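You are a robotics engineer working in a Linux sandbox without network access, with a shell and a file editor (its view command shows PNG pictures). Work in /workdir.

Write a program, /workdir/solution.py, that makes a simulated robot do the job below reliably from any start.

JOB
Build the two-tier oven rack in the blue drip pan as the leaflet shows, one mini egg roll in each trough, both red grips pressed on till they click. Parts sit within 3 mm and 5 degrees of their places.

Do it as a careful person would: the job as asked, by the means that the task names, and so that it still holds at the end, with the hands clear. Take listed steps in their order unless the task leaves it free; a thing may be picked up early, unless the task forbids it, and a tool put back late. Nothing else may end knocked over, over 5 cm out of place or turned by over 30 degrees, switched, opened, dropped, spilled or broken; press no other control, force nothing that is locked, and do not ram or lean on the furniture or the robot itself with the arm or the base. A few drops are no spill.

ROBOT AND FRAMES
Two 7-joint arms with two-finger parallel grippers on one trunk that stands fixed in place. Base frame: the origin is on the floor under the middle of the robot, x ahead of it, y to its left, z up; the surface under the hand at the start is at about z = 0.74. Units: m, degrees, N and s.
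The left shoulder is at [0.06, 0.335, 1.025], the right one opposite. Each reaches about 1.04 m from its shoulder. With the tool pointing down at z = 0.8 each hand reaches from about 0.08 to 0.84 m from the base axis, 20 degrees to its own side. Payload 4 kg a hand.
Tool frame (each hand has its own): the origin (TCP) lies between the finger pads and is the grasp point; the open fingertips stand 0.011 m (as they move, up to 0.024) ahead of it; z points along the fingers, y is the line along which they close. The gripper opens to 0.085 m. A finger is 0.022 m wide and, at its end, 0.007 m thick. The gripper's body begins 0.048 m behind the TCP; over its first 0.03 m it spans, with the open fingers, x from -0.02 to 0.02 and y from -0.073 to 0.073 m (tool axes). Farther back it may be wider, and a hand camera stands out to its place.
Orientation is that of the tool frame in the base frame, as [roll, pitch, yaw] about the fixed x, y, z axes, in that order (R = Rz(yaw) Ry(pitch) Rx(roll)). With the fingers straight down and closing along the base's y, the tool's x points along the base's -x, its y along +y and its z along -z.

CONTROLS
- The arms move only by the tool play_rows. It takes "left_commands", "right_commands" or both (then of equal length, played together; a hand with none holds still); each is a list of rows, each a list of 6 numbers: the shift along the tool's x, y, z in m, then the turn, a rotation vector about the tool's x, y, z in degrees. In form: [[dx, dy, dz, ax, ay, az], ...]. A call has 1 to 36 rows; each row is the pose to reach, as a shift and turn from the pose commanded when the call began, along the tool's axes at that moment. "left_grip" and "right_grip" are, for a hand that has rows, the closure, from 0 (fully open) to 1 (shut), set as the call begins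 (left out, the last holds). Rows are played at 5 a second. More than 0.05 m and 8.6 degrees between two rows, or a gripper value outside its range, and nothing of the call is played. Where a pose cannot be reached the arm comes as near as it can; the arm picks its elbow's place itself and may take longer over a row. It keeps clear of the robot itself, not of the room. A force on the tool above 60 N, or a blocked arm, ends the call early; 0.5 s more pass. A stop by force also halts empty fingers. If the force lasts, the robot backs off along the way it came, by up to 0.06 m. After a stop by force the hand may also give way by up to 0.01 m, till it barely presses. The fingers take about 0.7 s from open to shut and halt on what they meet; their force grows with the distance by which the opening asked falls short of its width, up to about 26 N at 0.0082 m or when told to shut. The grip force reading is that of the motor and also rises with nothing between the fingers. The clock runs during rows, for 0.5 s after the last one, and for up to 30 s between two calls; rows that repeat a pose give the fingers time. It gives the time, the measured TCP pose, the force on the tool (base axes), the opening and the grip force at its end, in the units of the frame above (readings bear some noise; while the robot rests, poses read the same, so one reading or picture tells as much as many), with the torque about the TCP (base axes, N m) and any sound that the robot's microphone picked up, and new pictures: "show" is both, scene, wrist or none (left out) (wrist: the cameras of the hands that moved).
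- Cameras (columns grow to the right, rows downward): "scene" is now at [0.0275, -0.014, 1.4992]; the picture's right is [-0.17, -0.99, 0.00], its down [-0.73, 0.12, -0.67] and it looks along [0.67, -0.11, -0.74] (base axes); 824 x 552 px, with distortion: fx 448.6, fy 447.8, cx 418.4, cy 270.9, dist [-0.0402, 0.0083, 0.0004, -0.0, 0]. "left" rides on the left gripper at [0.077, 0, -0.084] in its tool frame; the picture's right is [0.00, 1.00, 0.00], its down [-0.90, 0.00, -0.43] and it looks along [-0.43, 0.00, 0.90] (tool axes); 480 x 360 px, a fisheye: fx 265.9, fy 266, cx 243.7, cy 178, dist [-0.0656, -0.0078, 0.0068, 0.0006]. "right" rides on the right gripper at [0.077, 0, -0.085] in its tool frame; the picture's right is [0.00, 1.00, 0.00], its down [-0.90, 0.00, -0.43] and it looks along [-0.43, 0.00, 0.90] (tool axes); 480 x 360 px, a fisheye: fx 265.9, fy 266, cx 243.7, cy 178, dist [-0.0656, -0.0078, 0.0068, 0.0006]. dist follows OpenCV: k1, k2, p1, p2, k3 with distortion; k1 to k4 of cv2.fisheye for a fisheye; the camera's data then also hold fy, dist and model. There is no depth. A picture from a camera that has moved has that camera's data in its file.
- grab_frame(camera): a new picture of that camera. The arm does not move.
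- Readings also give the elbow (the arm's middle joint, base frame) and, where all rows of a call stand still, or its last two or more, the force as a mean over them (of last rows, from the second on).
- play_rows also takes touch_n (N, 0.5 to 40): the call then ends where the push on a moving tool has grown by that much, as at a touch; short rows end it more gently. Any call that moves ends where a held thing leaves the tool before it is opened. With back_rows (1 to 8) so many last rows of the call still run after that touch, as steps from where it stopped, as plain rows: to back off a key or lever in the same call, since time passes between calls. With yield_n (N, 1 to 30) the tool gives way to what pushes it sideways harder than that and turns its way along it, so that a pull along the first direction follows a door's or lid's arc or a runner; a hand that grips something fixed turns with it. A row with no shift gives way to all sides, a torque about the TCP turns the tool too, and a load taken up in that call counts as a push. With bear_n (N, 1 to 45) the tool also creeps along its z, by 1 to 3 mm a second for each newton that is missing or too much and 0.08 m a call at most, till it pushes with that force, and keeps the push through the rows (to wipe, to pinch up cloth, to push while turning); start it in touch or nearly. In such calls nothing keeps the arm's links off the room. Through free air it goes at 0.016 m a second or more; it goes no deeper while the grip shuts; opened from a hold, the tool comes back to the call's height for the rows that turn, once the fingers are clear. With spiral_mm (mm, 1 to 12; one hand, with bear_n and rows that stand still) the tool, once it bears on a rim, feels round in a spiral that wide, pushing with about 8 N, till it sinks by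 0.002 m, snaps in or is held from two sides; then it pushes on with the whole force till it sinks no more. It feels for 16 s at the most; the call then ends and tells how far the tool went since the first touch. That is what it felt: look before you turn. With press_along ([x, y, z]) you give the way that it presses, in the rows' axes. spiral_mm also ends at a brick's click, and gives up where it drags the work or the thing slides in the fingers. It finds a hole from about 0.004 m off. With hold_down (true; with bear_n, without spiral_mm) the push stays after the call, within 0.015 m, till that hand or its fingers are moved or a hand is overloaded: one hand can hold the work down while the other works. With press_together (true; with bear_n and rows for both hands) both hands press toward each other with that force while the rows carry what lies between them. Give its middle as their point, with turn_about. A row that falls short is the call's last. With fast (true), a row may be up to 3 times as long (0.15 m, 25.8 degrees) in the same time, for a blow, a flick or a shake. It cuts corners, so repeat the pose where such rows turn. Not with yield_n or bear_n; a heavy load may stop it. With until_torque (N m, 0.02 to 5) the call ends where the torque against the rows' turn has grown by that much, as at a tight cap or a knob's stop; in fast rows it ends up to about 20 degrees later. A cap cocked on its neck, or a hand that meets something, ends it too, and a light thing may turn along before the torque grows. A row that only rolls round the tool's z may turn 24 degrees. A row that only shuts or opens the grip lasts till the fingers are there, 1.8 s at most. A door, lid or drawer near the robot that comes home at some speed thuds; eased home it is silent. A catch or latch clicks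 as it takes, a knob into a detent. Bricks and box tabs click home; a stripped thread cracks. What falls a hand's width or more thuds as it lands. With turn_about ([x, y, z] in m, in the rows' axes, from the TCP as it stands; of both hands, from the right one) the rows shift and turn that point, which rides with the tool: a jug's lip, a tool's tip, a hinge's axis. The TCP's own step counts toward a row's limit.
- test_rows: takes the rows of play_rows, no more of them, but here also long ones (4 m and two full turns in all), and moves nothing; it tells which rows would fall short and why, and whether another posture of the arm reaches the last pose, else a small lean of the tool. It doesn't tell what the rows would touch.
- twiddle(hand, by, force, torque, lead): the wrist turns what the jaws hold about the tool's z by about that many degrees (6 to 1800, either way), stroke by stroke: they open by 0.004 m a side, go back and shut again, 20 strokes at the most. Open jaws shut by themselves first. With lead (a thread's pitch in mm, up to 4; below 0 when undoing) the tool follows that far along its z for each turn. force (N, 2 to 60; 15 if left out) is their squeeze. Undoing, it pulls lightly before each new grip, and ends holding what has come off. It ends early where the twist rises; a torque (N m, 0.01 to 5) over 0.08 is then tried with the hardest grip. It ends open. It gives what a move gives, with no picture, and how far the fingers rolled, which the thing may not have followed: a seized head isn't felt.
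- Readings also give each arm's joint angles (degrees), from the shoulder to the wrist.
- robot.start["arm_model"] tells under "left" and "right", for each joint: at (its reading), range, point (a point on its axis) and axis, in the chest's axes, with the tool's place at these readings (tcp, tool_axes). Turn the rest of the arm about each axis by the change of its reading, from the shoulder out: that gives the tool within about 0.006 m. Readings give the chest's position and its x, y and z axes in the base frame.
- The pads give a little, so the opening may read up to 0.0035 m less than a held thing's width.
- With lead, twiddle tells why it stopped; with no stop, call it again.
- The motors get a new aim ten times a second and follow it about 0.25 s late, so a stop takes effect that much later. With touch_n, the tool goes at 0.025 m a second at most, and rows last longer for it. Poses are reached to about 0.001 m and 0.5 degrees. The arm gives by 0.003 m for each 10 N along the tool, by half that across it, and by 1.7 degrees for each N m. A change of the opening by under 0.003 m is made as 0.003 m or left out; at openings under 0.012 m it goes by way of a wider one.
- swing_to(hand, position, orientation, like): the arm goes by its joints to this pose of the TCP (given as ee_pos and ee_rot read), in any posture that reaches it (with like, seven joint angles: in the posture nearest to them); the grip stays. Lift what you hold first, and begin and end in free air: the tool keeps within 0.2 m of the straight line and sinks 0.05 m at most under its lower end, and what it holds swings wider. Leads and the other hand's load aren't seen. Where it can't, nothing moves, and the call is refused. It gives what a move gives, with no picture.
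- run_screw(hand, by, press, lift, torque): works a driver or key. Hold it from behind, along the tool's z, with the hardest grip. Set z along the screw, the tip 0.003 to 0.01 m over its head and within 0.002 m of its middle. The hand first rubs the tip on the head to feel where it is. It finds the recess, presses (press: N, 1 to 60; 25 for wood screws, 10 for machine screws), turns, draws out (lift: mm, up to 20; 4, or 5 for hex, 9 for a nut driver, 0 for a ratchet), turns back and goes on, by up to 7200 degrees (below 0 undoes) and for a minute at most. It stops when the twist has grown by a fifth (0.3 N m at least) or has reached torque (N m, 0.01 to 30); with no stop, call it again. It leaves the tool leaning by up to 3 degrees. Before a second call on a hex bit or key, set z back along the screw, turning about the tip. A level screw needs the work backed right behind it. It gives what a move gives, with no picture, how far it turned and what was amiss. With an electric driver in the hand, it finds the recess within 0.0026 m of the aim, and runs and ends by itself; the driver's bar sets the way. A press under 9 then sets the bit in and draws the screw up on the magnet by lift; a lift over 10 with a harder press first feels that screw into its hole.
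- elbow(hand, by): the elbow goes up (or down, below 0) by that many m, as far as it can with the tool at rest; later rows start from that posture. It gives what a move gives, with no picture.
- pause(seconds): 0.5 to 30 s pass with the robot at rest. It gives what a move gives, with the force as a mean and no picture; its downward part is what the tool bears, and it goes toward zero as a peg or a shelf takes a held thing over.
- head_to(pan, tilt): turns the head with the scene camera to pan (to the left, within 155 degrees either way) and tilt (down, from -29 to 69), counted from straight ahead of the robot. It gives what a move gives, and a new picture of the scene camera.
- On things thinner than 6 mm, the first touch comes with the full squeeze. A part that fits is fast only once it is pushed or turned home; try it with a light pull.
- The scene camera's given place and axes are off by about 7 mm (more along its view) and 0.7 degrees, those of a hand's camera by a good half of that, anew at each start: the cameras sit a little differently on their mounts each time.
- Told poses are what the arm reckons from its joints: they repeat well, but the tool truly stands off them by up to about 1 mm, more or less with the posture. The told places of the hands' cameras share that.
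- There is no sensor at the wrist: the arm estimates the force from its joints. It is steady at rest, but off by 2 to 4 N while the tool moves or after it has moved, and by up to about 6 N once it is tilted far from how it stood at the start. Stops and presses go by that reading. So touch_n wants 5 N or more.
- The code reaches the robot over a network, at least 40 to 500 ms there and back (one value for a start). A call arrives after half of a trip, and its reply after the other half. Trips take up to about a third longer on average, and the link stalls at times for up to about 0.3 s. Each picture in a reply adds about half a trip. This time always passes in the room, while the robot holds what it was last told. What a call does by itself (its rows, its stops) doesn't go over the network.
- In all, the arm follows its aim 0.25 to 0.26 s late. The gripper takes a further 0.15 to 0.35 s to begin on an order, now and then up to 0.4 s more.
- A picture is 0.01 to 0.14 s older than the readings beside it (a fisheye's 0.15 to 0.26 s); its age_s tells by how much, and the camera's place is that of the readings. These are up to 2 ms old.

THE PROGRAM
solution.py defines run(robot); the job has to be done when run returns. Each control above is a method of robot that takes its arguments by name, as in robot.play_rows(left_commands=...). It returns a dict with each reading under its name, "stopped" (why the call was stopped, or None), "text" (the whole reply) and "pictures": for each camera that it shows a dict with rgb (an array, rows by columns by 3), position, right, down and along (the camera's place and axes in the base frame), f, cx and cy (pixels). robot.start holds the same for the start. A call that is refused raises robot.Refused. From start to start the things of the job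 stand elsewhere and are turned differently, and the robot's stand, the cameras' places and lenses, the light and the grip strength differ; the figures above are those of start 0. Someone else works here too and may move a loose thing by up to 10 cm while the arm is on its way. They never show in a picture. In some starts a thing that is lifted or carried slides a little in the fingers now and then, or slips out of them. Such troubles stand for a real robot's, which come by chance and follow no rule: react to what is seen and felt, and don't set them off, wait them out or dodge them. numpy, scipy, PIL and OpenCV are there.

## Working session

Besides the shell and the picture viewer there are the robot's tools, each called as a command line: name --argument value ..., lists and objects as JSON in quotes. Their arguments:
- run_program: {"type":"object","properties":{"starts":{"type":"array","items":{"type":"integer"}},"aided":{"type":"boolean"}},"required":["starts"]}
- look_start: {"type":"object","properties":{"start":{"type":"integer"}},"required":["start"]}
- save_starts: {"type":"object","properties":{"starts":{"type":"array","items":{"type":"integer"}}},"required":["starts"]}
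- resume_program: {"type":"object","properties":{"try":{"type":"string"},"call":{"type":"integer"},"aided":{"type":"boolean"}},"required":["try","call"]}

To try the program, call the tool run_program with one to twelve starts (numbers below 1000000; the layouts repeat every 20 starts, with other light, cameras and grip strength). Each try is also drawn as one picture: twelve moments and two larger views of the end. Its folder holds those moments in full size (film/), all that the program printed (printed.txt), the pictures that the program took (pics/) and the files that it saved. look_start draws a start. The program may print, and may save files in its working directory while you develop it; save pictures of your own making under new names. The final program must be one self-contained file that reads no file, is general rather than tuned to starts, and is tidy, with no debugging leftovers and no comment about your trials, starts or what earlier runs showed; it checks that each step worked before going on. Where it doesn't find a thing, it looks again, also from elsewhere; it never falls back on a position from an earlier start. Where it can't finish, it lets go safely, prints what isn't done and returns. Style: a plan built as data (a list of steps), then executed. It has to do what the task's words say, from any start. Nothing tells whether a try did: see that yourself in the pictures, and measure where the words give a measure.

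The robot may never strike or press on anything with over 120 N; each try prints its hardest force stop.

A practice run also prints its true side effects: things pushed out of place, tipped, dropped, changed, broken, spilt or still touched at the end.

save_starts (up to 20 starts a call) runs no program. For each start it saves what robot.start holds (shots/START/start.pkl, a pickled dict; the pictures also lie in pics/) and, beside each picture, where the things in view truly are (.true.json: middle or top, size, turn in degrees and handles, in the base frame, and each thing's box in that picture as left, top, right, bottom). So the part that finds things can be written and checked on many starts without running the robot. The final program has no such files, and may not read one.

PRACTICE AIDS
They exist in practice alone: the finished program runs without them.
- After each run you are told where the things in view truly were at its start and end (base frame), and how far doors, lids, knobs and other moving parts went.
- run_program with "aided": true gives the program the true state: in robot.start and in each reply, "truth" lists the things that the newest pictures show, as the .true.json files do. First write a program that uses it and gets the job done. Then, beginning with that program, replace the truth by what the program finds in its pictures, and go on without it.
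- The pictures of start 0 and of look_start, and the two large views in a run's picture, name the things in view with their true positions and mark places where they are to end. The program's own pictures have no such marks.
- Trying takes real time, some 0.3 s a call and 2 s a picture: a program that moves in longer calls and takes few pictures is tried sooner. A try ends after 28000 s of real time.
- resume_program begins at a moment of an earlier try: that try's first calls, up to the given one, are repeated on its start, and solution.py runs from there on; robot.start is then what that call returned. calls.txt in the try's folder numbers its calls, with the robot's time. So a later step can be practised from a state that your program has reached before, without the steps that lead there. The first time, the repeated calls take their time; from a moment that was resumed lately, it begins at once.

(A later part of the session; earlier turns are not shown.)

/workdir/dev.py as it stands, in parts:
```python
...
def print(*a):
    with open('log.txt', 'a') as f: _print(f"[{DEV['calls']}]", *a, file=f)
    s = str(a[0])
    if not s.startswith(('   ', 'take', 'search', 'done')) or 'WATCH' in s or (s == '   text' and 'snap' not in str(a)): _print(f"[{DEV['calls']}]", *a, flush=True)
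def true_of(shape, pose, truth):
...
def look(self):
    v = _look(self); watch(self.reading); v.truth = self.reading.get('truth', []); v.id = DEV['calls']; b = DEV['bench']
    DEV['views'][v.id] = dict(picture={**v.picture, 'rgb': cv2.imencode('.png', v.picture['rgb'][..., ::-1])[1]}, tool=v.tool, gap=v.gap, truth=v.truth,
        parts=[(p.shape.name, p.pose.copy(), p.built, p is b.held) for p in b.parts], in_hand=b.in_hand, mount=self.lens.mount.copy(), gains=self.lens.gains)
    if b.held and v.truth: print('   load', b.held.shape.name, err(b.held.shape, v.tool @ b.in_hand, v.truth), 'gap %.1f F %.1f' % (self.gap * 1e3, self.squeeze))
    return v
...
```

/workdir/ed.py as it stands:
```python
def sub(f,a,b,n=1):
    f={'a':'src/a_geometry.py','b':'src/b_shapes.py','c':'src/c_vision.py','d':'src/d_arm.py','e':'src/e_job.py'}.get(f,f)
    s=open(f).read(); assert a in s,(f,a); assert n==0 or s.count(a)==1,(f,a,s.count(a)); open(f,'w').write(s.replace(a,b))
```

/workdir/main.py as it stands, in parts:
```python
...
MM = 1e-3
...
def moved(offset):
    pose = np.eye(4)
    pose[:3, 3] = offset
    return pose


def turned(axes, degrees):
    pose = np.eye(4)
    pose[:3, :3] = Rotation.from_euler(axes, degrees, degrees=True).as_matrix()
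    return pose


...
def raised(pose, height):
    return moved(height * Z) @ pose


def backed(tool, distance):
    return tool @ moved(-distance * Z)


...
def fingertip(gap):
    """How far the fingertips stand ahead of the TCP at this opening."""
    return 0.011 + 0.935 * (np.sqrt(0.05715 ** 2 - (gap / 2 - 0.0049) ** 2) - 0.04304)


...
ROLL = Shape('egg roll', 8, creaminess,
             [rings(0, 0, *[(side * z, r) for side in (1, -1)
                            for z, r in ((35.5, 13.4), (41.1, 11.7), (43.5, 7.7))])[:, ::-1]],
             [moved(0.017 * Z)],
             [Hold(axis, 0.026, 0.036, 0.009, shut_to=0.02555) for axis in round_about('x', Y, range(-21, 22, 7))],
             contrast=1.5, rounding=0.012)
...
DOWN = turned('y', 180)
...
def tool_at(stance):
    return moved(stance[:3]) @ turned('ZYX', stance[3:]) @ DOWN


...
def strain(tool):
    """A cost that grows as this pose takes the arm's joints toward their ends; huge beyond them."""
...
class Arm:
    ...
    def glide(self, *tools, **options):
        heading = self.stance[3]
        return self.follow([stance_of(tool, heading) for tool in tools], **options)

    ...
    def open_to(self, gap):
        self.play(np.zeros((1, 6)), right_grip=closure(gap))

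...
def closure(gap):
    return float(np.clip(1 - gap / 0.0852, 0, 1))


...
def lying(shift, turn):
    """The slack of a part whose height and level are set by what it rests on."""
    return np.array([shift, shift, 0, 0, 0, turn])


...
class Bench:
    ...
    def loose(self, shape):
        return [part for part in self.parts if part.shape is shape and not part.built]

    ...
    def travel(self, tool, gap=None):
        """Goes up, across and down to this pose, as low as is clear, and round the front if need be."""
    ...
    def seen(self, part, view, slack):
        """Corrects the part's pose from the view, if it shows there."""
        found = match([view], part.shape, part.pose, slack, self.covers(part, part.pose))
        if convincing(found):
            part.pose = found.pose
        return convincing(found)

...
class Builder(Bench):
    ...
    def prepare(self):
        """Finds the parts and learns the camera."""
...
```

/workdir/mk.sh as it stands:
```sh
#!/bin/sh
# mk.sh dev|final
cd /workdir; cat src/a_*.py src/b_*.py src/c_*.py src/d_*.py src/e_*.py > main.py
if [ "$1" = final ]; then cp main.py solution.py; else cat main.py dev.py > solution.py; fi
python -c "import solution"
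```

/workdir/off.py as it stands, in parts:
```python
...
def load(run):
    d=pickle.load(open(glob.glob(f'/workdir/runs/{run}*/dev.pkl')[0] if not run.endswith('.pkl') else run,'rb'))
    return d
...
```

```bash
cd /workdir && cat > tmp/u5.py <<'EOF'
import pickle,glob,sys,numpy as np
np.set_printoptions(suppress=True,precision=0)
R=[dict(c,run=f[14:15]) for p in sys.argv[1:] for f in sorted(glob.glob(f'runs/{p}*/rec.pkl')) for c in pickle.load(open(f,'rb'))]
for c in sorted(R,key=lambda c:(c['asked'],c['pre'],c['speed'])):
    print('%s.%d.%d'%(c['run'],c['k'],c['rep']),c['asked'],c['pre'],c['speed'],'L'*c['left'],'%.1f>%.1f/%.1f'%(c.get('g0',0),c['gap'],c['F']),'z',c.get('fz'),*([] if c['left'] else ['%d,%d,%d'%tuple(np.round(c['sag'])),'t%d>%d'%(c['spin'],c['t2']),'%.1f'%c['F2']]))
EOF
python tmp/u5.py 023
```

```text
0.1.1 23.5 0 1.0  23.6>25.2/4.0 z 6.8 0,1,-1 t23>69 1.6
0.1.4 23.5 0 1.0  23.6>24.4/1.9 z 3.9 2,1,-1 t23>68 1.6
0.4.4 23.5 0 1.0  23.6>24.8/1.4 z 2.0 1,-1,-40 t23>23 0.1
0.7.1 23.5 0 1.0  23.6>24.4/1.4 z 1.9 3,1,-2 t23>23 1.8
0.7.4 23.5 0 1.0  24.0>24.4/1.8 z 4.6 5,1,-1 t23>23 1.3
1.1.4 23.5 0 1.0 L 23.7>23.9/1.5 z 10.7
1.4.4 23.5 0 1.0  23.1>24.7/4.0 z 11.6 -1,-3,-40 t67>67 0.0
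0.0.2 23.5 0 2.5 L 23.6>23.6/0.0 z 12.7
0.3.5 23.5 0 2.5  23.6>24.8/2.5 z 7.3 2,1,-40 t23>23 0.1
1.1.1 23.5 0 2.5 L 23.7>23.9/1.7 z 11.9
1.4.1 23.5 0 2.5  23.1>24.7/3.7 z 9.9 -2,-2,-40 t23>23 0.1
0.0.5 23.5 1 1.0 L 23.2>24.0/1.5 z 9.9
0.2.0 23.5 1 1.0  23.2>25.2/4.2 z 11.7 1,1,-1 t0>24 1.8
0.3.2 23.5 1 1.0  23.6>24.4/2.1 z 4.5 2,1,-1 t0>23 1.6
0.4.1 23.5 1 1.0  23.6>24.0/0.9 z 3.0 4,1,0 t0>24 1.4
1.0.5 23.5 1 1.0  23.1>23.9/1.7 z 1.7 1,0,1 t22>70 1.4
1.5.0 23.5 1 1.0  23.9>23.9/2.2 z 1.3 0,-1,-1 t0>0 2.3
1.5.3 23.5 1 1.0  23.1>24.7/4.0 z 11.0 0,0,-10 t23>20 2.0
0.2.3 23.5 1 2.5  23.6>24.4/2.7 z 5.8 1,1,-2 t23>23 1.6
1.0.2 23.5 1 2.5  23.1>24.7/3.5 z 11.9 0,-2,-40 t0>0 0.0
0.3.1 24.3 0 1.0  24.0>24.8/1.4 z 5.4 2,1,0 t0>23 1.6
0.3.4 24.3 0 1.0  24.4>24.8/1.6 z 0.8 1,1,0 t23>22 0.6
0.4.3 24.3 0 1.0  24.4>24.8/0.7 z 1.1 4,-6,0 t23>23 0.7
0.7.0 24.3 0 1.0  24.4>24.8/1.4 z 2.7 4,2,0 t0>22 1.2
0.0.1 24.3 0 2.5  24.0>24.8/2.5 z 3.6 2,1,-1 t0>22 1.4
0.0.4 24.3 0 2.5  24.0>24.8/2.2 z 6.2 2,1,-1 t23>23 1.2
0.1.0 24.3 0 2.5 L 24.0>24.8/0.8 z 11.2
0.2.5 24.3 0 2.5  24.4>24.8/1.2 z 3.1 3,2,-1 t23>23 1.4
1.0.1 24.3 0 2.5  23.7>25.2/4.2 z 11.1 1,-1,-9 t0>2 1.8
1.1.3 24.3 0 2.5  23.9>24.4/1.4 z 2.3 1,0,0 t0>23 1.2
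1.4.0 24.3 0 2.5  23.9>25.2/3.8 z 11.4 -1,-3,-40 t0>0 0.0
1.5.5 24.3 0 2.5  23.9>25.2/3.9 z 12.4 1,0,-7 t0>11 1.6
0.1.3 24.3 1 1.0  24.4>24.8/1.1 z 2.6 1,1,0 t23>68 1.0
0.2.2 24.3 1 1.0  24.0>24.8/1.3 z 5.0 1,1,0 t23>23 0.9
0.7.3 24.3 1 1.0  24.4>24.8/0.9 z 4.5 5,1,0 t23>22 1.2
1.0.4 24.3 1 1.0  23.9>24.4/1.2 z 3.2 1,0,-1 t22>46 1.3
1.1.0 24.3 1 1.0  24.7>24.7/0.8 z 2.4 0,0,0 t0>1 1.3
0.4.0 24.3 1 2.5  24.0>24.8/1.9 z 2.9 5,2,-1 t0>0 1.1
1.4.3 24.3 1 2.5  23.9>25.2/3.9 z 8.9 1,0,-5 t45>71 1.5
1.5.2 24.3 1 2.5  23.9>24.7/2.4 z 3.5 3,-1,-1 t0>23 1.0
0.0.0 25 0 1.0  24.8>25.2/1.1 z 2.1 1,0,0 t0>22 0.4
0.1.2 25 0 1.0  25.2>25.6/0.7 z 5.1 1,1,0 t23>68 0.9
0.3.3 25 0 1.0  25.2>25.6/0.4 z 3.5 4,2,0 t0>23 0.1
0.4.5 25 0 1.0  24.8>25.2/1.2 z 2.0 3,2,0 t0>0 1.0
0.7.2 25 0 1.0  25.2>25.6/0.7 z 0.7 4,2,-2 t23>25 0.9
0.7.5 25 0 1.0  25.2>25.6/0.5 z 1.7 3,2,-1 t23>23 1.4
1.0.3 25 0 1.0  24.7>25.2/1.2 z 1.8 0,0,0 t22>22 0.5
1.1.2 25 0 1.0  25.2>25.2/0.4 z 0.6 0,0,0 t0>22 0.5
0.0.3 25 0 2.5  24.4>25.2/1.2 z 1.1 1,1,0 t23>23 1.0
0.2.1 25 0 2.5  24.8>25.2/0.7 z 3.4 3,2,0 t0>23 0.4
0.2.4 25 0 2.5  25.2>25.6/0.7 z 5.4 2,1,0 t23>23 1.0
1.0.0 25 0 2.5  24.4>25.5/3.6 z 10.3 0,0,-5 t0>0 1.0
1.4.5 25 0 2.5  24.7>25.2/1.2 z 0.3 1,-1,0 t90>90 0.5
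1.5.1 25 0 2.5  24.7>25.2/1.4 z 2.3 1,-1,0 t0>23 0.8
0.3.0 25 1 1.0  24.8>25.2/0.7 z 4.4 1,1,0 t0>0 0.4
0.4.2 25 1 1.0  25.2>25.6/0.8 z 2.6 3,0,-2 t23>23 0.8
0.1.5 25 1 2.5  24.8>25.2/0.9 z 3.8 2,1,0 t23>67 0.7
1.4.2 25 1 2.5  24.7>25.2/0.5 z 1.7 0,0,1 t45>68 0.3
1.5.4 25 1 2.5  24.7>25.2/0.8 z -0.4 0,-1,0 t0>0 0.6
```

```bash
cd /workdir && cat > exp_roll.py <<'EOF'

def _run(robot):
    b = Builder(robot); arm = b.arm; b.prepare()
    rng = np.random.default_rng(int(robot.start['right_ee_pos'][0] * 1e4)); rec = []
    def truth(v, p): return min([u for u in v.truth if u['name'] == 'mini egg roll'], key=lambda u: norm(np.array(u['centre']) - p))
    for k, part in enumerate(b.loose(ROLL)):
        def at(d, tilt, lean):
            yaw = np.degrees(np.arctan2(part.pose[1, 0], part.pose[0, 0]))
            return backed(tool_at([*part.place, yaw - 180, 0, 0]) @ turned('x', tilt) @ tool_at([0, 0, 0, 0, 0, 0]).T @ turned('y', lean) @ DOWN, fingertip(.026) - d * MM)
        l0 = next(l for l in (0, 10, 20, 30, 40, 45) if max(strain(at(8, 0, l)), strain(at(-55, 0, l))) < 1.5 or l == 45)
        for rep in range(6):
            c = dict(asked=[25.3, 24.9][rep % 2], pre=[0, 11, -11][(rep // 2 + k) % 3], speed=l0); left = False
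            tl = c['pre']; depth = 8 if tl == 0 else 6.5; depth -= l0 / 10
            b.travel(at(-47, tl, l0), c['asked'] * MM); v = b.look(); t = truth(v, part.place)
            if not b.seen(part, v, lying(.008, 5)) or any(0 < norm(o.place - part.place) < .04 for o in b.loose(ROLL)): break
            try:
                arm.glide(at(-12, tl, l0), stride=.02); g0 = arm.gap * 1e3; f0 = arm.reading['right_ft_force'][2]
                T = at(depth, tl, l0)
                arm.glide(T, stride=2 * MM); c.update(gap=arm.gap * 1e3, F=arm.squeeze, fz=round(arm.reading['right_ft_force'][2] - f0, 1), g0=g0)
                b.held, b.in_hand = part, inv(T) @ part.pose; home = part.pose
                arm.glide(raised(T, .04), stride=.012); arm.glide(moved([0, -.08, .04]) @ T, raised(T, .04))
                u = truth(b.look(), np.array(t['centre']) + [0, 0, .04]); c.update(sag=(np.array(u['centre']) - t['centre'] - [0, 0, .04]) * 1e3, t2=u['tilt'], g2=arm.gap * 1e3, F2=arm.squeeze)
                arm.glide(raised(T, .001), stride=.01); part.pose = home
            except Trouble as e: left = True; c.update(gap=arm.gap * 1e3, F=arm.squeeze)
            b.held = None
            c.update(k=k, rep=rep, left=left, spin=t['tilt']); rec.append(c)
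            arm.open_to(.034); arm.glide(at(-47, tl, l0))
    pickle.dump(rec, open('rec.pkl', 'wb')); print(len(rec))
EOF
./mk.sh dev; cat main.py dev.py exp_roll.py > solution.py; python -c "import solution"
```

```text
(no output)
```

run_program --starts '[0,1,3]' --aided true

```text
start 0: the program ran to its end; ended at 901 s after 468 calls; force stops 0; side effects: none; picture: runs/024_start0/film.png
truly, at the start (base frame, m): blue drip pan middle [0.626, -0.146, 0.749], turned -76.0 degrees; black lower rack middle [0.457, -0.426, 0.763], turned -94.0 degrees; silver upper rack middle [0.653, -0.443, 0.762], turned -95.0 degrees; rack leg middle [0.479, -0.093, 0.783], turned -99.0 degrees; rack leg middle [0.473, -0.132, 0.783], turned -99.0 degrees; rack leg middle [0.466, -0.172, 0.783], turned -99.0 degrees; rack leg middle [0.459, -0.211, 0.783], turned -99.0 degrees; mini egg roll middle [0.518, 0.224, 0.757], turned 7.0 degrees; mini egg roll middle [0.524, 0.172, 0.757], turned 7.0 degrees; mini egg roll middle [0.53, 0.121, 0.757], turned 7.0 degrees; mini egg roll middle [0.536, 0.069, 0.757], turned 7.0 degrees; mini egg roll middle [0.637, 0.238, 0.757], turned 7.0 degrees; mini egg roll middle [0.643, 0.186, 0.757], turned 7.0 degrees; mini egg roll middle [0.649, 0.134, 0.757], turned 7.0 degrees; mini egg roll middle [0.655, 0.083, 0.757], turned 7.0 degrees; red grip middle [0.39, -0.178, 0.748], turned 45.0 degrees
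truly, at the end (base frame, m): blue drip pan middle [0.626, -0.146, 0.749], turned -76.0 degrees; black lower rack middle [0.457, -0.426, 0.763], turned -94.0 degrees; silver upper rack middle [0.653, -0.443, 0.762], turned -95.0 degrees; rack leg middle [0.479, -0.093, 0.783], turned -99.0 degrees; rack leg middle [0.473, -0.132, 0.783], turned -99.0 degrees; rack leg middle [0.466, -0.172, 0.783], turned -99.0 degrees; rack leg middle [0.459, -0.211, 0.783], turned -99.0 degrees; mini egg roll middle [0.528, 0.221, 0.757], turned 9.0 degrees; mini egg roll middle [0.525, 0.176, 0.757], turned 8.0 degrees; mini egg roll middle [0.531, 0.111, 0.757], turned 8.0 degrees; mini egg roll middle [0.536, 0.07, 0.757], turned 7.0 degrees; mini egg roll middle [0.666, 0.237, 0.757], turned 10.0 degrees; mini egg roll middle [0.666, 0.187, 0.757], turned 9.0 degrees; mini egg roll middle [0.651, 0.128, 0.757], turned 6.0 degrees; mini egg roll middle [0.666, 0.08, 0.757], turned 9.0 degrees; red grip middle [0.39, -0.178, 0.748], turned 45.0 degrees
[125]    text ['right hand out of reach, approached as far as the arm can: row 4 (row 4: joint 4 at its end (1 is at the shoulder); short by 0.01 m and 0.0 degrees)']
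[135]    text ['right hand out of reach, approached as far as the arm can: row 1 (row 1: joint 4 at its end (1 is at the shoulder); short by 0.011 m and 0.0 degrees)']
[138]    text ['right hand out of reach, approached as far as the arm can: row 4 (row 4: joint 4 at its end (1 is at the shoulder); short by 0.01 m and 1.0 degrees)']
[182]    WATCH mini egg roll [0.653, 0.236, 0.757] 8.0 23
[423]    text ['right hand out of reach, approached as far as the arm can: row 8 (row 8: joint 4 at its end (1 is at the shoulder); short by 0.003 m and 1.0 degrees)']
[424]    text ['right hand out of reach, approached as far as the arm can: row 1 (row 1: joint 4 at its end (1 is at the shoulder); short by 0.004 m and 1.0 degrees)']
[425]    text ['right hand out of reach, approached as far as the arm can: row 1 (row 1: joint 4 at its end (1 is at the shoulder); short by 0.004 m and 1.0 degrees)']
[426]    text ['right hand out of reach, approached as far as the arm can: row 1 (row 1: joint 4 at its end (1 is at the shoulder); short by 0.004 m and 1.0 degrees)']
[435]    text ['right hand out of reach, approached as far as the arm can: row 2 (row 2: joint 4 at its end (1 is at the shoulder); short by 0.009 m and 0.0 degrees)']
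[436]    text ['right hand out of reach, approached as far as the arm can: row 3 (row 3: joint 4 at its end (1 is at the shoulder); short by 0.004 m and 1.0 degrees)']
[437]    text ['right hand out of reach, approached as far as the arm can: row 1 (row 1: joint 4 at its end (1 is at the shoulder); short by 0.004 m and 1.0 degrees)']
[438]    text ['right hand out of reach, approached as far as the arm can: row 1 (row 1: joint 4 at its end (1 is at the shoulder); short by 0.004 m and 1.0 degrees)']
[439]    text ['right hand out of reach, approached as far as the arm can: row 1 (row 1: joint 4 at its end (1 is at the shoulder); short by 0.003 m and 1.0 degrees)']
[448]    text ['right hand out of reach, approached as far as the arm can: row 2 (row 2: joint 4 at its end (1 is at the shoulder); short by 0.009 m and 0.0 degrees)']
[468] 42
[468] cpu 20 views 104

start 1: the program ran to its end; ended at 770 s after 444 calls; force stops 0; side effects: mini roll4 broken; mini roll5 broken; picture: runs/024_start1/film.png
truly, at the start (base frame, m): blue drip pan middle [0.633, -0.178, 0.749], turned -99.0 degrees; black lower rack middle [0.463, -0.472, 0.763], turned -85.0 degrees; silver upper rack middle [0.702, -0.498, 0.762], turned -1.0 degrees; rack leg middle [0.482, -0.081, 0.783], turned -86.0 degrees; rack leg middle [0.485, -0.121, 0.783], turned -86.0 degrees; rack leg middle [0.487, -0.161, 0.783], turned -86.0 degrees; rack leg middle [0.49, -0.201, 0.783], turned -86.0 degrees; mini egg roll middle [0.446, 0.166, 0.757], turned -1.0 degrees; mini egg roll middle [0.445, 0.114, 0.757], turned -1.0 degrees; mini egg roll middle [0.445, 0.062, 0.757], turned -1.0 degrees; mini egg roll middle [0.444, 0.01, 0.757], turned -1.0 degrees; mini egg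 roll middle [0.566, 0.164, 0.757], turned -1.0 degrees; mini egg roll middle [0.565, 0.112, 0.757], turned -1.0 degrees; mini egg roll middle [0.565, 0.06, 0.757], turned -1.0 degrees; mini egg roll middle [0.564, 0.008, 0.757], turned -1.0 degrees; red grip middle [0.409, -0.196, 0.748], turned 124.0 degrees
truly, at the end (base frame, m): blue drip pan middle [0.633, -0.178, 0.749], turned -99.0 degrees; black lower rack middle [0.463, -0.472, 0.763], turned -85.0 degrees; silver upper rack middle [0.702, -0.498, 0.762], turned -1.0 degrees; rack leg middle [0.482, -0.083, 0.783], turned -87.0 degrees; rack leg middle [0.485, -0.122, 0.783], turned -86.0 degrees; rack leg middle [0.487, -0.162, 0.783], turned -86.0 degrees; rack leg middle [0.49, -0.202, 0.783], turned -86.0 degrees; mini egg roll middle [0.419, 0.153, 0.758], turned 13.0 degrees; mini egg roll middle [0.445, 0.11, 0.757], turned -2.0 degrees; mini egg roll middle [0.445, 0.057, 0.757], turned -3.0 degrees; mini egg roll middle [0.443, 0.013, 0.757], turned -3.0 degrees; mini egg roll middle [0.573, 0.182, 0.756], turned -1.0 degrees; mini egg roll middle [0.566, 0.109, 0.757], turned -2.0 degrees; mini egg roll middle [0.564, 0.062, 0.757], turned -3.0 degrees; mini egg roll middle [0.563, 0.006, 0.757], turned -2.0 degrees; red grip middle [0.409, -0.196, 0.748], turned 124.0 degrees
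[444] 40
[444] cpu 19 views 101

start 3: the program ran to its end; ended at 869 s after 526 calls; force stops 0; side effects: none; picture: runs/024_start3/film.png
truly, at the start (base frame, m): blue drip pan middle [0.54, -0.193, 0.749], turned -94.0 degrees; black lower rack middle [0.354, -0.491, 0.763], turned 115.0 degrees; silver upper rack middle [0.545, -0.485, 0.762], turned -90.0 degrees; rack leg middle [0.374, -0.063, 0.783], turned -93.0 degrees; rack leg middle [0.372, -0.103, 0.783], turned -93.0 degrees; rack leg middle [0.37, -0.143, 0.783], turned -93.0 degrees; rack leg middle [0.367, -0.183, 0.783], turned -93.0 degrees; mini egg roll middle [0.383, 0.187, 0.757], turned -4.0 degrees; mini egg roll middle [0.379, 0.135, 0.757], turned -4.0 degrees; mini egg roll middle [0.376, 0.084, 0.757], turned -4.0 degrees; mini egg roll middle [0.372, 0.032, 0.757], turned -4.0 degrees; mini egg roll middle [0.503, 0.179, 0.757], turned -4.0 degrees; mini egg roll middle [0.499, 0.127, 0.757], turned -4.0 degrees; mini egg roll middle [0.495, 0.075, 0.757], turned -4.0 degrees; mini egg roll middle [0.492, 0.023, 0.757], turned -4.0 degrees; red grip middle [0.36, -0.269, 0.748], turned 63.0 degrees
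truly, at the end (base frame, m): blue drip pan middle [0.54, -0.193, 0.749], turned -94.0 degrees; black lower rack middle [0.354, -0.491, 0.763], turned 115.0 degrees; silver upper rack middle [0.545, -0.485, 0.762], turned -90.0 degrees; rack leg middle [0.374, -0.075, 0.783], turned -93.0 degrees; rack leg middle [0.371, -0.114, 0.783], turned -93.0 degrees; rack leg middle [0.369, -0.154, 0.783], turned -93.0 degrees; rack leg middle [0.367, -0.194, 0.783], turned -93.0 degrees; mini egg roll middle [0.382, 0.188, 0.757], turned -7.0 degrees; mini egg roll middle [0.381, 0.138, 0.757], turned -6.0 degrees; mini egg roll middle [0.376, 0.088, 0.757], turned -4.0 degrees; mini egg roll middle [0.37, 0.033, 0.757], turned -6.0 degrees; mini egg roll middle [0.504, 0.172, 0.757], turned -6.0 degrees; mini egg roll middle [0.498, 0.125, 0.757], turned -5.0 degrees; mini egg roll middle [0.496, 0.08, 0.757], turned -4.0 degrees; mini egg roll middle [0.492, 0.018, 0.757], turned -5.0 degrees; red grip middle [0.36, -0.269, 0.748], turned 63.0 degrees
[169]    WATCH rack leg [0.374, -0.072, 0.783] -93.0 0
[169]    WATCH rack leg [0.371, -0.111, 0.783] -93.0 0
[169]    WATCH rack leg [0.369, -0.151, 0.783] -93.0 0
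[169]    WATCH rack leg [0.367, -0.191, 0.783] -93.0 0
[265]    text ['right hand out of reach, approached as far as the arm can: row 1 (row 1: joint 4 at its end (1 is at the shoulder); short by 0.004 m and 1.0 degrees)']
[526] 48
[526] cpu 19 views 115
```

```bash
cd /workdir && python tmp/u5.py 024 | paste - - | expand -t 62
```

```text
0.3.5 24.9 -11 0  24.4>25.2/1.1 z 1.3 -1,0,0 t90>77 1.2       0.6.5 24.9 -11 0  24.4>24.8/0.8 z 3.3 -1,0,0 t23>58 1.0
0.7.3 24.9 -11 0  24.4>24.8/1.3 z 0.9 0,0,1 t23>14 1.1        1.0.5 24.9 -11 0  24.7>25.2/1.1 z 0.1 0,-1,0 t0>14 1.0
1.1.3 24.9 -11 0  24.4>24.7/1.7 z 2.0 0,0,-1 t45>35 1.4       1.2.1 24.9 -11 0  25.2>25.2/1.3 z -0.4 0,0,1 t0>13 0.5
1.3.5 24.9 -11 0  24.7>25.2/1.1 z 2.2 -1,0,0 t67>55 0.7       1.4.3 24.9 -11 0  24.4>24.7/1.2 z 2.2 0,0,0 t23>9 1.1
1.5.1 24.9 -11 0  25.2>25.2/1.4 z -0.4 1,0,1 t23>22 0.7       3.0.5 24.9 -11 0  24.8>25.2/1.1 z 1.4 0,-1,0 t67>54 1.0
3.1.3 24.9 -11 0  24.4>24.8/1.1 z 1.3 0,-1,0 t23>14 1.3       3.2.1 24.9 -11 0  25.2>25.2/0.9 z 2.1 -1,0,-2 t23>30 0.7
3.3.5 24.9 -11 0  25.2>25.2/0.8 z 0.1 1,1,2 t45>75 1.4        3.4.3 24.9 -11 0  25.2>25.2/0.8 z -0.4 0,0,0 t0>14 0.6
3.5.1 24.9 -11 0  24.4>24.8/1.2 z 2.0 0,0,0 t0>36 1.2         3.6.5 24.9 -11 0  24.8>25.2/0.8 z 2.0 1,0,0 t23>10 0.6
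3.7.3 24.9 -11 0  25.2>25.2/1.1 z 1.7 0,1,0 t23>22 0.8        0.0.5 24.9 -11 10  24.4>25.2/1.3 z 2.7 3,0,0 t23>14 1.1
0.5.1 24.9 -11 10  25.2>25.6/1.5 z -0.2 0,-1,-1 t23>23 0.9    0.1.3 24.9 -11 20  24.4>24.8/1.6 z 3.4 3,-1,1 t23>23 1.0
0.2.1 24.9 -11 30  24.8>25.2/0.4 z 1.0 9,1,0 t0>12 0.4        0.3.1 24.9 0 0  24.4>25.2/1.7 z 2.8 -1,-1,0 t0>0 0.3
0.6.1 24.9 0 0  24.4>25.2/1.3 z 4.2 0,0,0 t0>0 1.2            0.7.5 24.9 0 0  25.2>23.6/1.8 z 0.0 1,-1,1 t0>0 1.5
1.0.1 24.9 0 0  25.2>30.4/1.6 z 1.1 0,-1,0 t0>1 0.3           1.1.5 24.9 0 0  24.7>25.2/1.0 z 1.1 0,0,0 t45>45 0.9
1.2.3 24.9 0 0  24.4>24.7/2.0 z 2.4 -1,-1,0 t23>45 0.9        1.3.1 24.9 0 0  25.2>25.2/0.8 z 0.4 0,-1,0 t0>2 0.5
1.4.5 24.9 0 0  24.7>25.2/1.2 z 2.4 0,-2,0 t0>0 1.2           1.5.3 24.9 0 0  25.2>25.5/0.0 z -0.5 0,-1,-40 t23>23 0.0
3.0.1 24.9 0 0  25.2>25.2/0.6 z 1.7 -1,0,0 t0>0 0.2           3.1.5 24.9 0 0  25.2>25.2/1.6 z 2.1 0,0,0 t23>22 0.8
3.2.3 24.9 0 0  25.2>24.4/1.7 z 2.8 -1,0,0 t45>45 1.2         3.3.1 24.9 0 0  24.8>25.6/2.8 z 8.3 0,0,-2 t0>1 1.0
3.4.5 24.9 0 0  25.2>24.4/1.3 z 1.2 -1,0,0 t0>1 1.4           3.5.3 24.9 0 0  24.8>25.2/0.8 z 4.0 -1,0,0 t23>22 0.9
3.6.1 24.9 0 0  25.2>24.4/0.9 z 1.6 -1,0,0 t0>0 1.5           3.7.5 24.9 0 0  24.4>24.8/1.2 z 2.9 0,0,-1 t23>0 1.1
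0.0.1 24.9 0 10  24.4>25.2/1.5 z 2.0 1,0,-1 t23>23 1.0        0.5.3 24.9 0 10  24.4>25.2/1.6 z 4.0 2,-1,0 t23>22 0.1
1.6.1 24.9 0 10  24.7>24.7/1.0 z 1.8 1,0,-1 t23>23 1.2        0.1.5 24.9 0 20  25.2>25.6/0.6 z 2.5 3,0,-2 t23>22 1.0
0.2.3 24.9 0 30  24.8>25.2/1.4 z 3.6 5,0,0 t23>23 0.3         0.3.3 24.9 11 0  25.2>25.2/0.7 z -0.1 0,-1,2 t45>80 0.5
0.6.3 24.9 11 0  25.2>25.6/0.8 z 1.4 -1,-1,0 t0>12 0.5        0.7.1 24.9 11 0  25.2>24.0/2.3 z 0.5 0,-1,0 t23>22 2.1
1.0.3 24.9 11 0  25.2>23.9/2.4 z 3.1 -1,-1,-1 t0>1 2.4        1.1.1 24.9 11 0  25.2>25.5/1.1 z 1.2 0,0,0 t45>58 0.6
1.2.5 24.9 11 0  24.7>25.2/1.0 z 0.8 0,-1,0 t23>13 1.3        1.3.3 24.9 11 0  24.4>24.7/1.0 z 0.4 0,0,0 t45>81 1.0
1.4.1 24.9 11 0  25.2>23.7/2.8 z 0.7 0,-1,0 t23>25 2.0        1.5.5 24.9 11 0  24.4>24.4/0.0 z 0.4 0,-1,-40 t23>23 0.1
3.0.3 24.9 11 0  24.4>24.8/1.3 z 2.0 -1,-2,0 t23>59 1.1       3.1.1 24.9 11 0  25.2>23.6/1.8 z 0.7 0,-2,1 t0>12 2.6
3.2.5 24.9 11 0  24.4>24.8/1.4 z 0.1 0,1,0 t45>31 1.2         3.3.3 24.9 11 0  25.2>25.2/0.9 z -0.7 1,-1,0 t0>1 1.4
3.4.1 24.9 11 0  25.2>25.2/0.8 z -1.0 1,0,0 t23>18 1.2        3.5.5 24.9 11 0  25.2>25.2/0.8 z -1.7 -1,-1,1 t0>12 0.9
3.6.3 24.9 11 0  24.4>24.8/1.7 z -0.3 -1,0,0 t0>14 1.3        3.7.1 24.9 11 0  25.2>25.2/0.9 z 0.3 0,0,1 t0>5 0.5
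0.0.3 24.9 11 10  25.2>25.2/0.5 z 1.6 1,0,-1 t23>24 0.6       0.5.5 24.9 11 10  25.2>25.6/0.7 z 2.5 1,-1,-3 t23>25 0.9
1.6.3 24.9 11 10  25.2>23.1/3.7 z 0.7 4,21,-41 t23>156 0.1    0.1.1 24.9 11 20  25.2>33.6/1.1 z -2.0 4,0,0 t23>21 0.8
0.2.5 24.9 11 30  25.2>25.6/1.2 z 2.5 0,-1,-1 t23>32 1.2      0.3.4 25.3 -11 0  25.2>25.6/0.6 z 0.5 0,-1,-1 t90>87 1.0
0.6.4 25.3 -11 0  25.2>25.6/0.4 z 1.8 0,0,0 t0>7 0.2          0.7.2 25.3 -11 0  25.6>25.6/0.8 z -0.9 -1,0,-1 t23>21 0.2
1.0.4 25.3 -11 0  25.5>26.0/0.7 z -1.1 1,0,1 t0>13 0.7        1.1.2 25.3 -11 0  25.2>25.5/0.8 z 0.5 0,-1,1 t67>55 0.1
1.2.0 25.3 -11 0  24.7>25.2/0.8 z -1.7 0,0,1 t0>13 0.7        1.3.4 25.3 -11 0  25.5>26.0/0.6 z -0.3 0,-1,-3 t67>61 0.6
1.4.2 25.3 -11 0  25.5>25.5/0.6 z 0.9 0,-2,-1 t23>21 0.4      1.5.0 25.3 -11 0  25.2>25.5/0.4 z 0.2 0,0,1 t0>14 0.2
3.0.4 25.3 -11 0  25.6>26.0/0.6 z -2.6 0,0,0 t67>62 0.9       3.1.2 25.3 -11 0  25.2>25.6/1.1 z 3.7 0,-1,-1 t23>20 1.0
3.2.0 25.3 -11 0  25.2>25.6/1.2 z -0.1 0,-1,0 t0>13 0.9       3.3.4 25.3 -11 0  25.2>25.2/0.5 z -0.5 -1,1,0 t0>32 0.4
3.4.2 25.3 -11 0  25.2>25.2/0.4 z 2.9 0,0,0 t23>10 0.6        3.5.0 25.3 -11 0  25.2>25.6/0.5 z 0.3 0,0,1 t0>13 0.8
3.6.4 25.3 -11 0  25.6>24.0/1.9 z 0.4 0,0,0 t23>23 2.0        3.7.2 25.3 -11 0  24.8>25.2/0.7 z 0.9 0,0,0 t23>9 1.2
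0.0.4 25.3 -11 10  25.2>25.6/1.2 z 4.4 1,-1,-2 t23>25 0.5     0.5.0 25.3 -11 10  24.8>25.2/1.3 z 2.5 1,-1,-1 t0>13 0.8
0.1.2 25.3 -11 20  25.2>25.6/1.0 z 1.4 3,-2,-1 t23>22 1.4     0.2.0 25.3 -11 30  25.6>25.6/0.6 z 0.3 6,0,0 t0>2 0.2
0.3.0 25.3 0 0  25.2>25.6/0.9 z 0.1 -1,0,-1 t0>0 0.3          0.6.0 25.3 0 0  25.2>25.6/0.7 z 0.9 -1,-1,-1 t0>0 0.6
0.7.4 25.3 0 0  24.8>25.2/1.3 z 3.7 0,0,0 t0>0 0.6            1.0.0 25.3 0 0  25.2>25.2/0.9 z 2.1 0,-1,0 t0>0 1.0
1.1.4 25.3 0 0  25.5>26.0/1.2 z 2.2 0,0,0 t45>45 0.8          1.2.2 25.3 0 0  25.2>25.5/0.6 z 1.8 -1,0,0 t23>22 1.3
1.3.0 25.3 0 0  25.2>25.2/1.2 z 1.1 -1,-1,0 t0>0 0.7          1.4.4 25.3 0 0  24.7>25.2/1.5 z 1.7 -1,0,0 t0>1 0.2
1.5.2 25.3 0 0  25.2>25.2/0.9 z 1.9 -1,-1,0 t23>22 1.2        3.0.0 25.3 0 0  24.8>26.0/3.0 z 10.2 -1,-1,-40 t0>0 0.0
3.1.4 25.3 0 0  24.8>25.2/1.8 z 1.9 0,-1,0 t23>22 0.5         3.2.2 25.3 0 0  25.2>25.2/0.8 z 2.5 0,0,0 t23>45 0.5
3.3.0 25.3 0 0  25.6>26.0/0.3 z 1.7 -1,0,-1 t0>0 0.3          3.4.4 25.3 0 0  25.2>25.6/1.3 z 2.4 -1,1,0 t0>0 0.5
3.5.2 25.3 0 0  25.6>26.0/0.9 z 2.2 0,0,0 t23>23 0.6          3.6.0 25.3 0 0  25.2>25.6/1.1 z 2.4 0,0,-1 t0>0 0.6
3.7.4 25.3 0 0  25.2>25.6/0.4 z 1.8 0,0,1 t23>22 0.5          0.0.0 25.3 0 10  24.8>25.6/1.3 z 3.5 0,-1,-1 t0>22 1.1
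0.5.2 25.3 0 10  25.2>25.6/0.8 z 2.2 2,0,-1 t23>24 1.1        1.6.0 25.3 0 10  25.5>25.5/0.5 z -0.7 1,0,0 t0>23 0.1
0.1.4 25.3 0 20  24.8>25.2/0.8 z 1.3 4,1,-1 t23>22 1.6        0.2.2 25.3 0 30  25.2>25.6/0.8 z 0.8 7,0,-1 t23>23 0.5
0.3.2 25.3 11 0  24.8>25.2/0.5 z 0.1 -1,-1,0 t0>35 0.6        0.6.2 25.3 11 0  24.8>25.6/1.6 z 1.0 1,-1,-1 t0>0 1.1
0.7.0 25.3 11 0  24.8>25.2/0.9 z -0.2 0,-1,0 t0>12 0.5        1.0.2 25.3 11 0  25.2>25.5/0.5 z -0.9 -1,-2,1 t0>13 0.6
1.1.0 25.3 11 0  24.7>25.2/0.2 z -0.3 0,-1,0 t0>34 0.3        1.2.4 25.3 11 0  25.5>26.0/0.6 z 0.3 0,-1,0 t45>35 0.7
1.3.2 25.3 11 0  25.2>25.5/0.6 z 0.0 -1,-1,1 t0>35 0.5        1.4.0 25.3 11 0  25.2>25.2/0.3 z 0.8 1,-1,1 t0>13 0.9
1.5.4 25.3 11 0  25.5>25.5/0.1 z 0.0 0,0,-40 t23>23 0.0       3.0.2 25.3 11 0  25.2>25.6/0.9 z -0.2 0,-1,-1 t0>23 1.2
3.1.0 25.3 11 0  25.2>25.2/0.7 z 1.1 0,0,0 t0>13 0.8          3.2.4 25.3 11 0  25.2>25.6/0.8 z 2.6 0,0,-1 t45>43 0.4
3.3.2 25.3 11 0  25.2>25.2/0.7 z 0.6 -1,0,0 t0>13 0.7         3.4.0 25.3 11 0  25.2>25.6/1.2 z -0.6 0,0,0 t0>13 1.1
3.5.4 25.3 11 0  25.2>25.2/1.2 z 1.3 -1,0,1 t23>13 0.7        3.6.2 25.3 11 0  25.2>25.6/0.4 z 2.2 0,0,1 t0>13 1.1
3.7.0 25.3 11 0  25.2>25.2/0.8 z 1.4 0,-1,0 t0>13 0.4         0.0.2 25.3 11 10  24.8>25.6/1.2 z 2.2 2,1,-2 t23>24 0.6
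0.5.4 25.3 11 10  24.8>25.2/0.9 z 2.1 3,-1,2 t23>14 0.3       1.6.2 25.3 11 10  24.7>25.2/1.4 z -0.2 2,0,-2 t23>23 0.9
0.1.0 25.3 11 20  24.8>25.2/0.7 z 1.5 4,-1,0 t0>11 1.4        0.2.4 25.3 11 30  25.2>25.6/1.1 z 0.1 1,-1,0 t23>28 0.9
```

```bash
cd /workdir && python - <<'EOF'
from ed import sub
f='exp_roll.py'
sub(f,"c = dict(asked=[25.3, 24.9][rep % 2], pre=[0, 11, -11][(rep // 2 + k) % 3], speed=l0)","c = dict(asked=[24.9, 24.3][rep % 2], pre=rng.choice([-15, -11, -7, 7, 11, 15]), speed=l0)")
sub(f,"b.travel(at(-47, tl, l0), c['asked'] * MM); v","b.travel(at(-47, tl, l0), .02); v")
sub(f,"arm.glide(at(-12, tl, l0), stride=.02);","arm.glide(raised(at(depth, tl, l0), .02), stride=.012, right_grip=closure(c['asked'] * MM));")
sub(f,"arm.glide(moved([0, -.08, .04]) @ T, raised(T, .04))","arm.glide(moved([-.06, 0, .04]) @ T, raised(T, .04))")
sub(f,"< 1.5 or l == 45","< .8 or l == 45")
sub('dev.py',"(s == '   text' and 'snap' not in str(a))","(s == '   text' and 'snap' not in str(a) and 'out of reach' not in str(a))")
EOF
cat main.py dev.py exp_roll.py > solution.py; python -c "import solution"
cat > tmp/u6.py <<'EOF'
import pickle,glob,sys,numpy as np
np.set_printoptions(suppress=True,precision=1)
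R=[dict(c,run=f[14:15]) for p in sys.argv[1:] for f in sorted(glob.glob(f'runs/{p}*/rec.pkl')) for c in pickle.load(open(f,'rb'))]
for a in sorted({c['asked'] for c in R}):
    G=[c for c in R if c['asked']==a and not c['left']]
    print(a,len(G),*['%s %.1f±%.1f [%.1f %.1f]'%(k,np.mean(x),np.std(x),min(x),max(x)) for k in('g0','gap','F','fz','F2') for x in [[c[k] for c in G]]],'sag',np.std([c['sag'] for c in G],0))
for c in sorted(R,key=lambda c:(c['asked'],c['pre'],c['speed'])):
  if c['left'] or c['fz']>6 or abs(c['sag']).max()>2.1 or not -.3<c['gap']-c['g0']<1.3 or c['F']>2.5:
    print('%s.%d.%d'%(c['run'],c['k'],c['rep']),c['asked'],c['pre'],c['speed'],'L'*c['left'],'%.1f>%.1f/%.1f'%(c.get('g0',0),c['gap'],c['F']),'z',c.get('fz'),*([] if c['left'] else ['%d,%d,%d'%tuple(np.round(c['sag'])),'t%d>%d'%(c['spin'],c['t2']),'%.1f'%c['F2']]))
EOF
```

```text
(no output)
```

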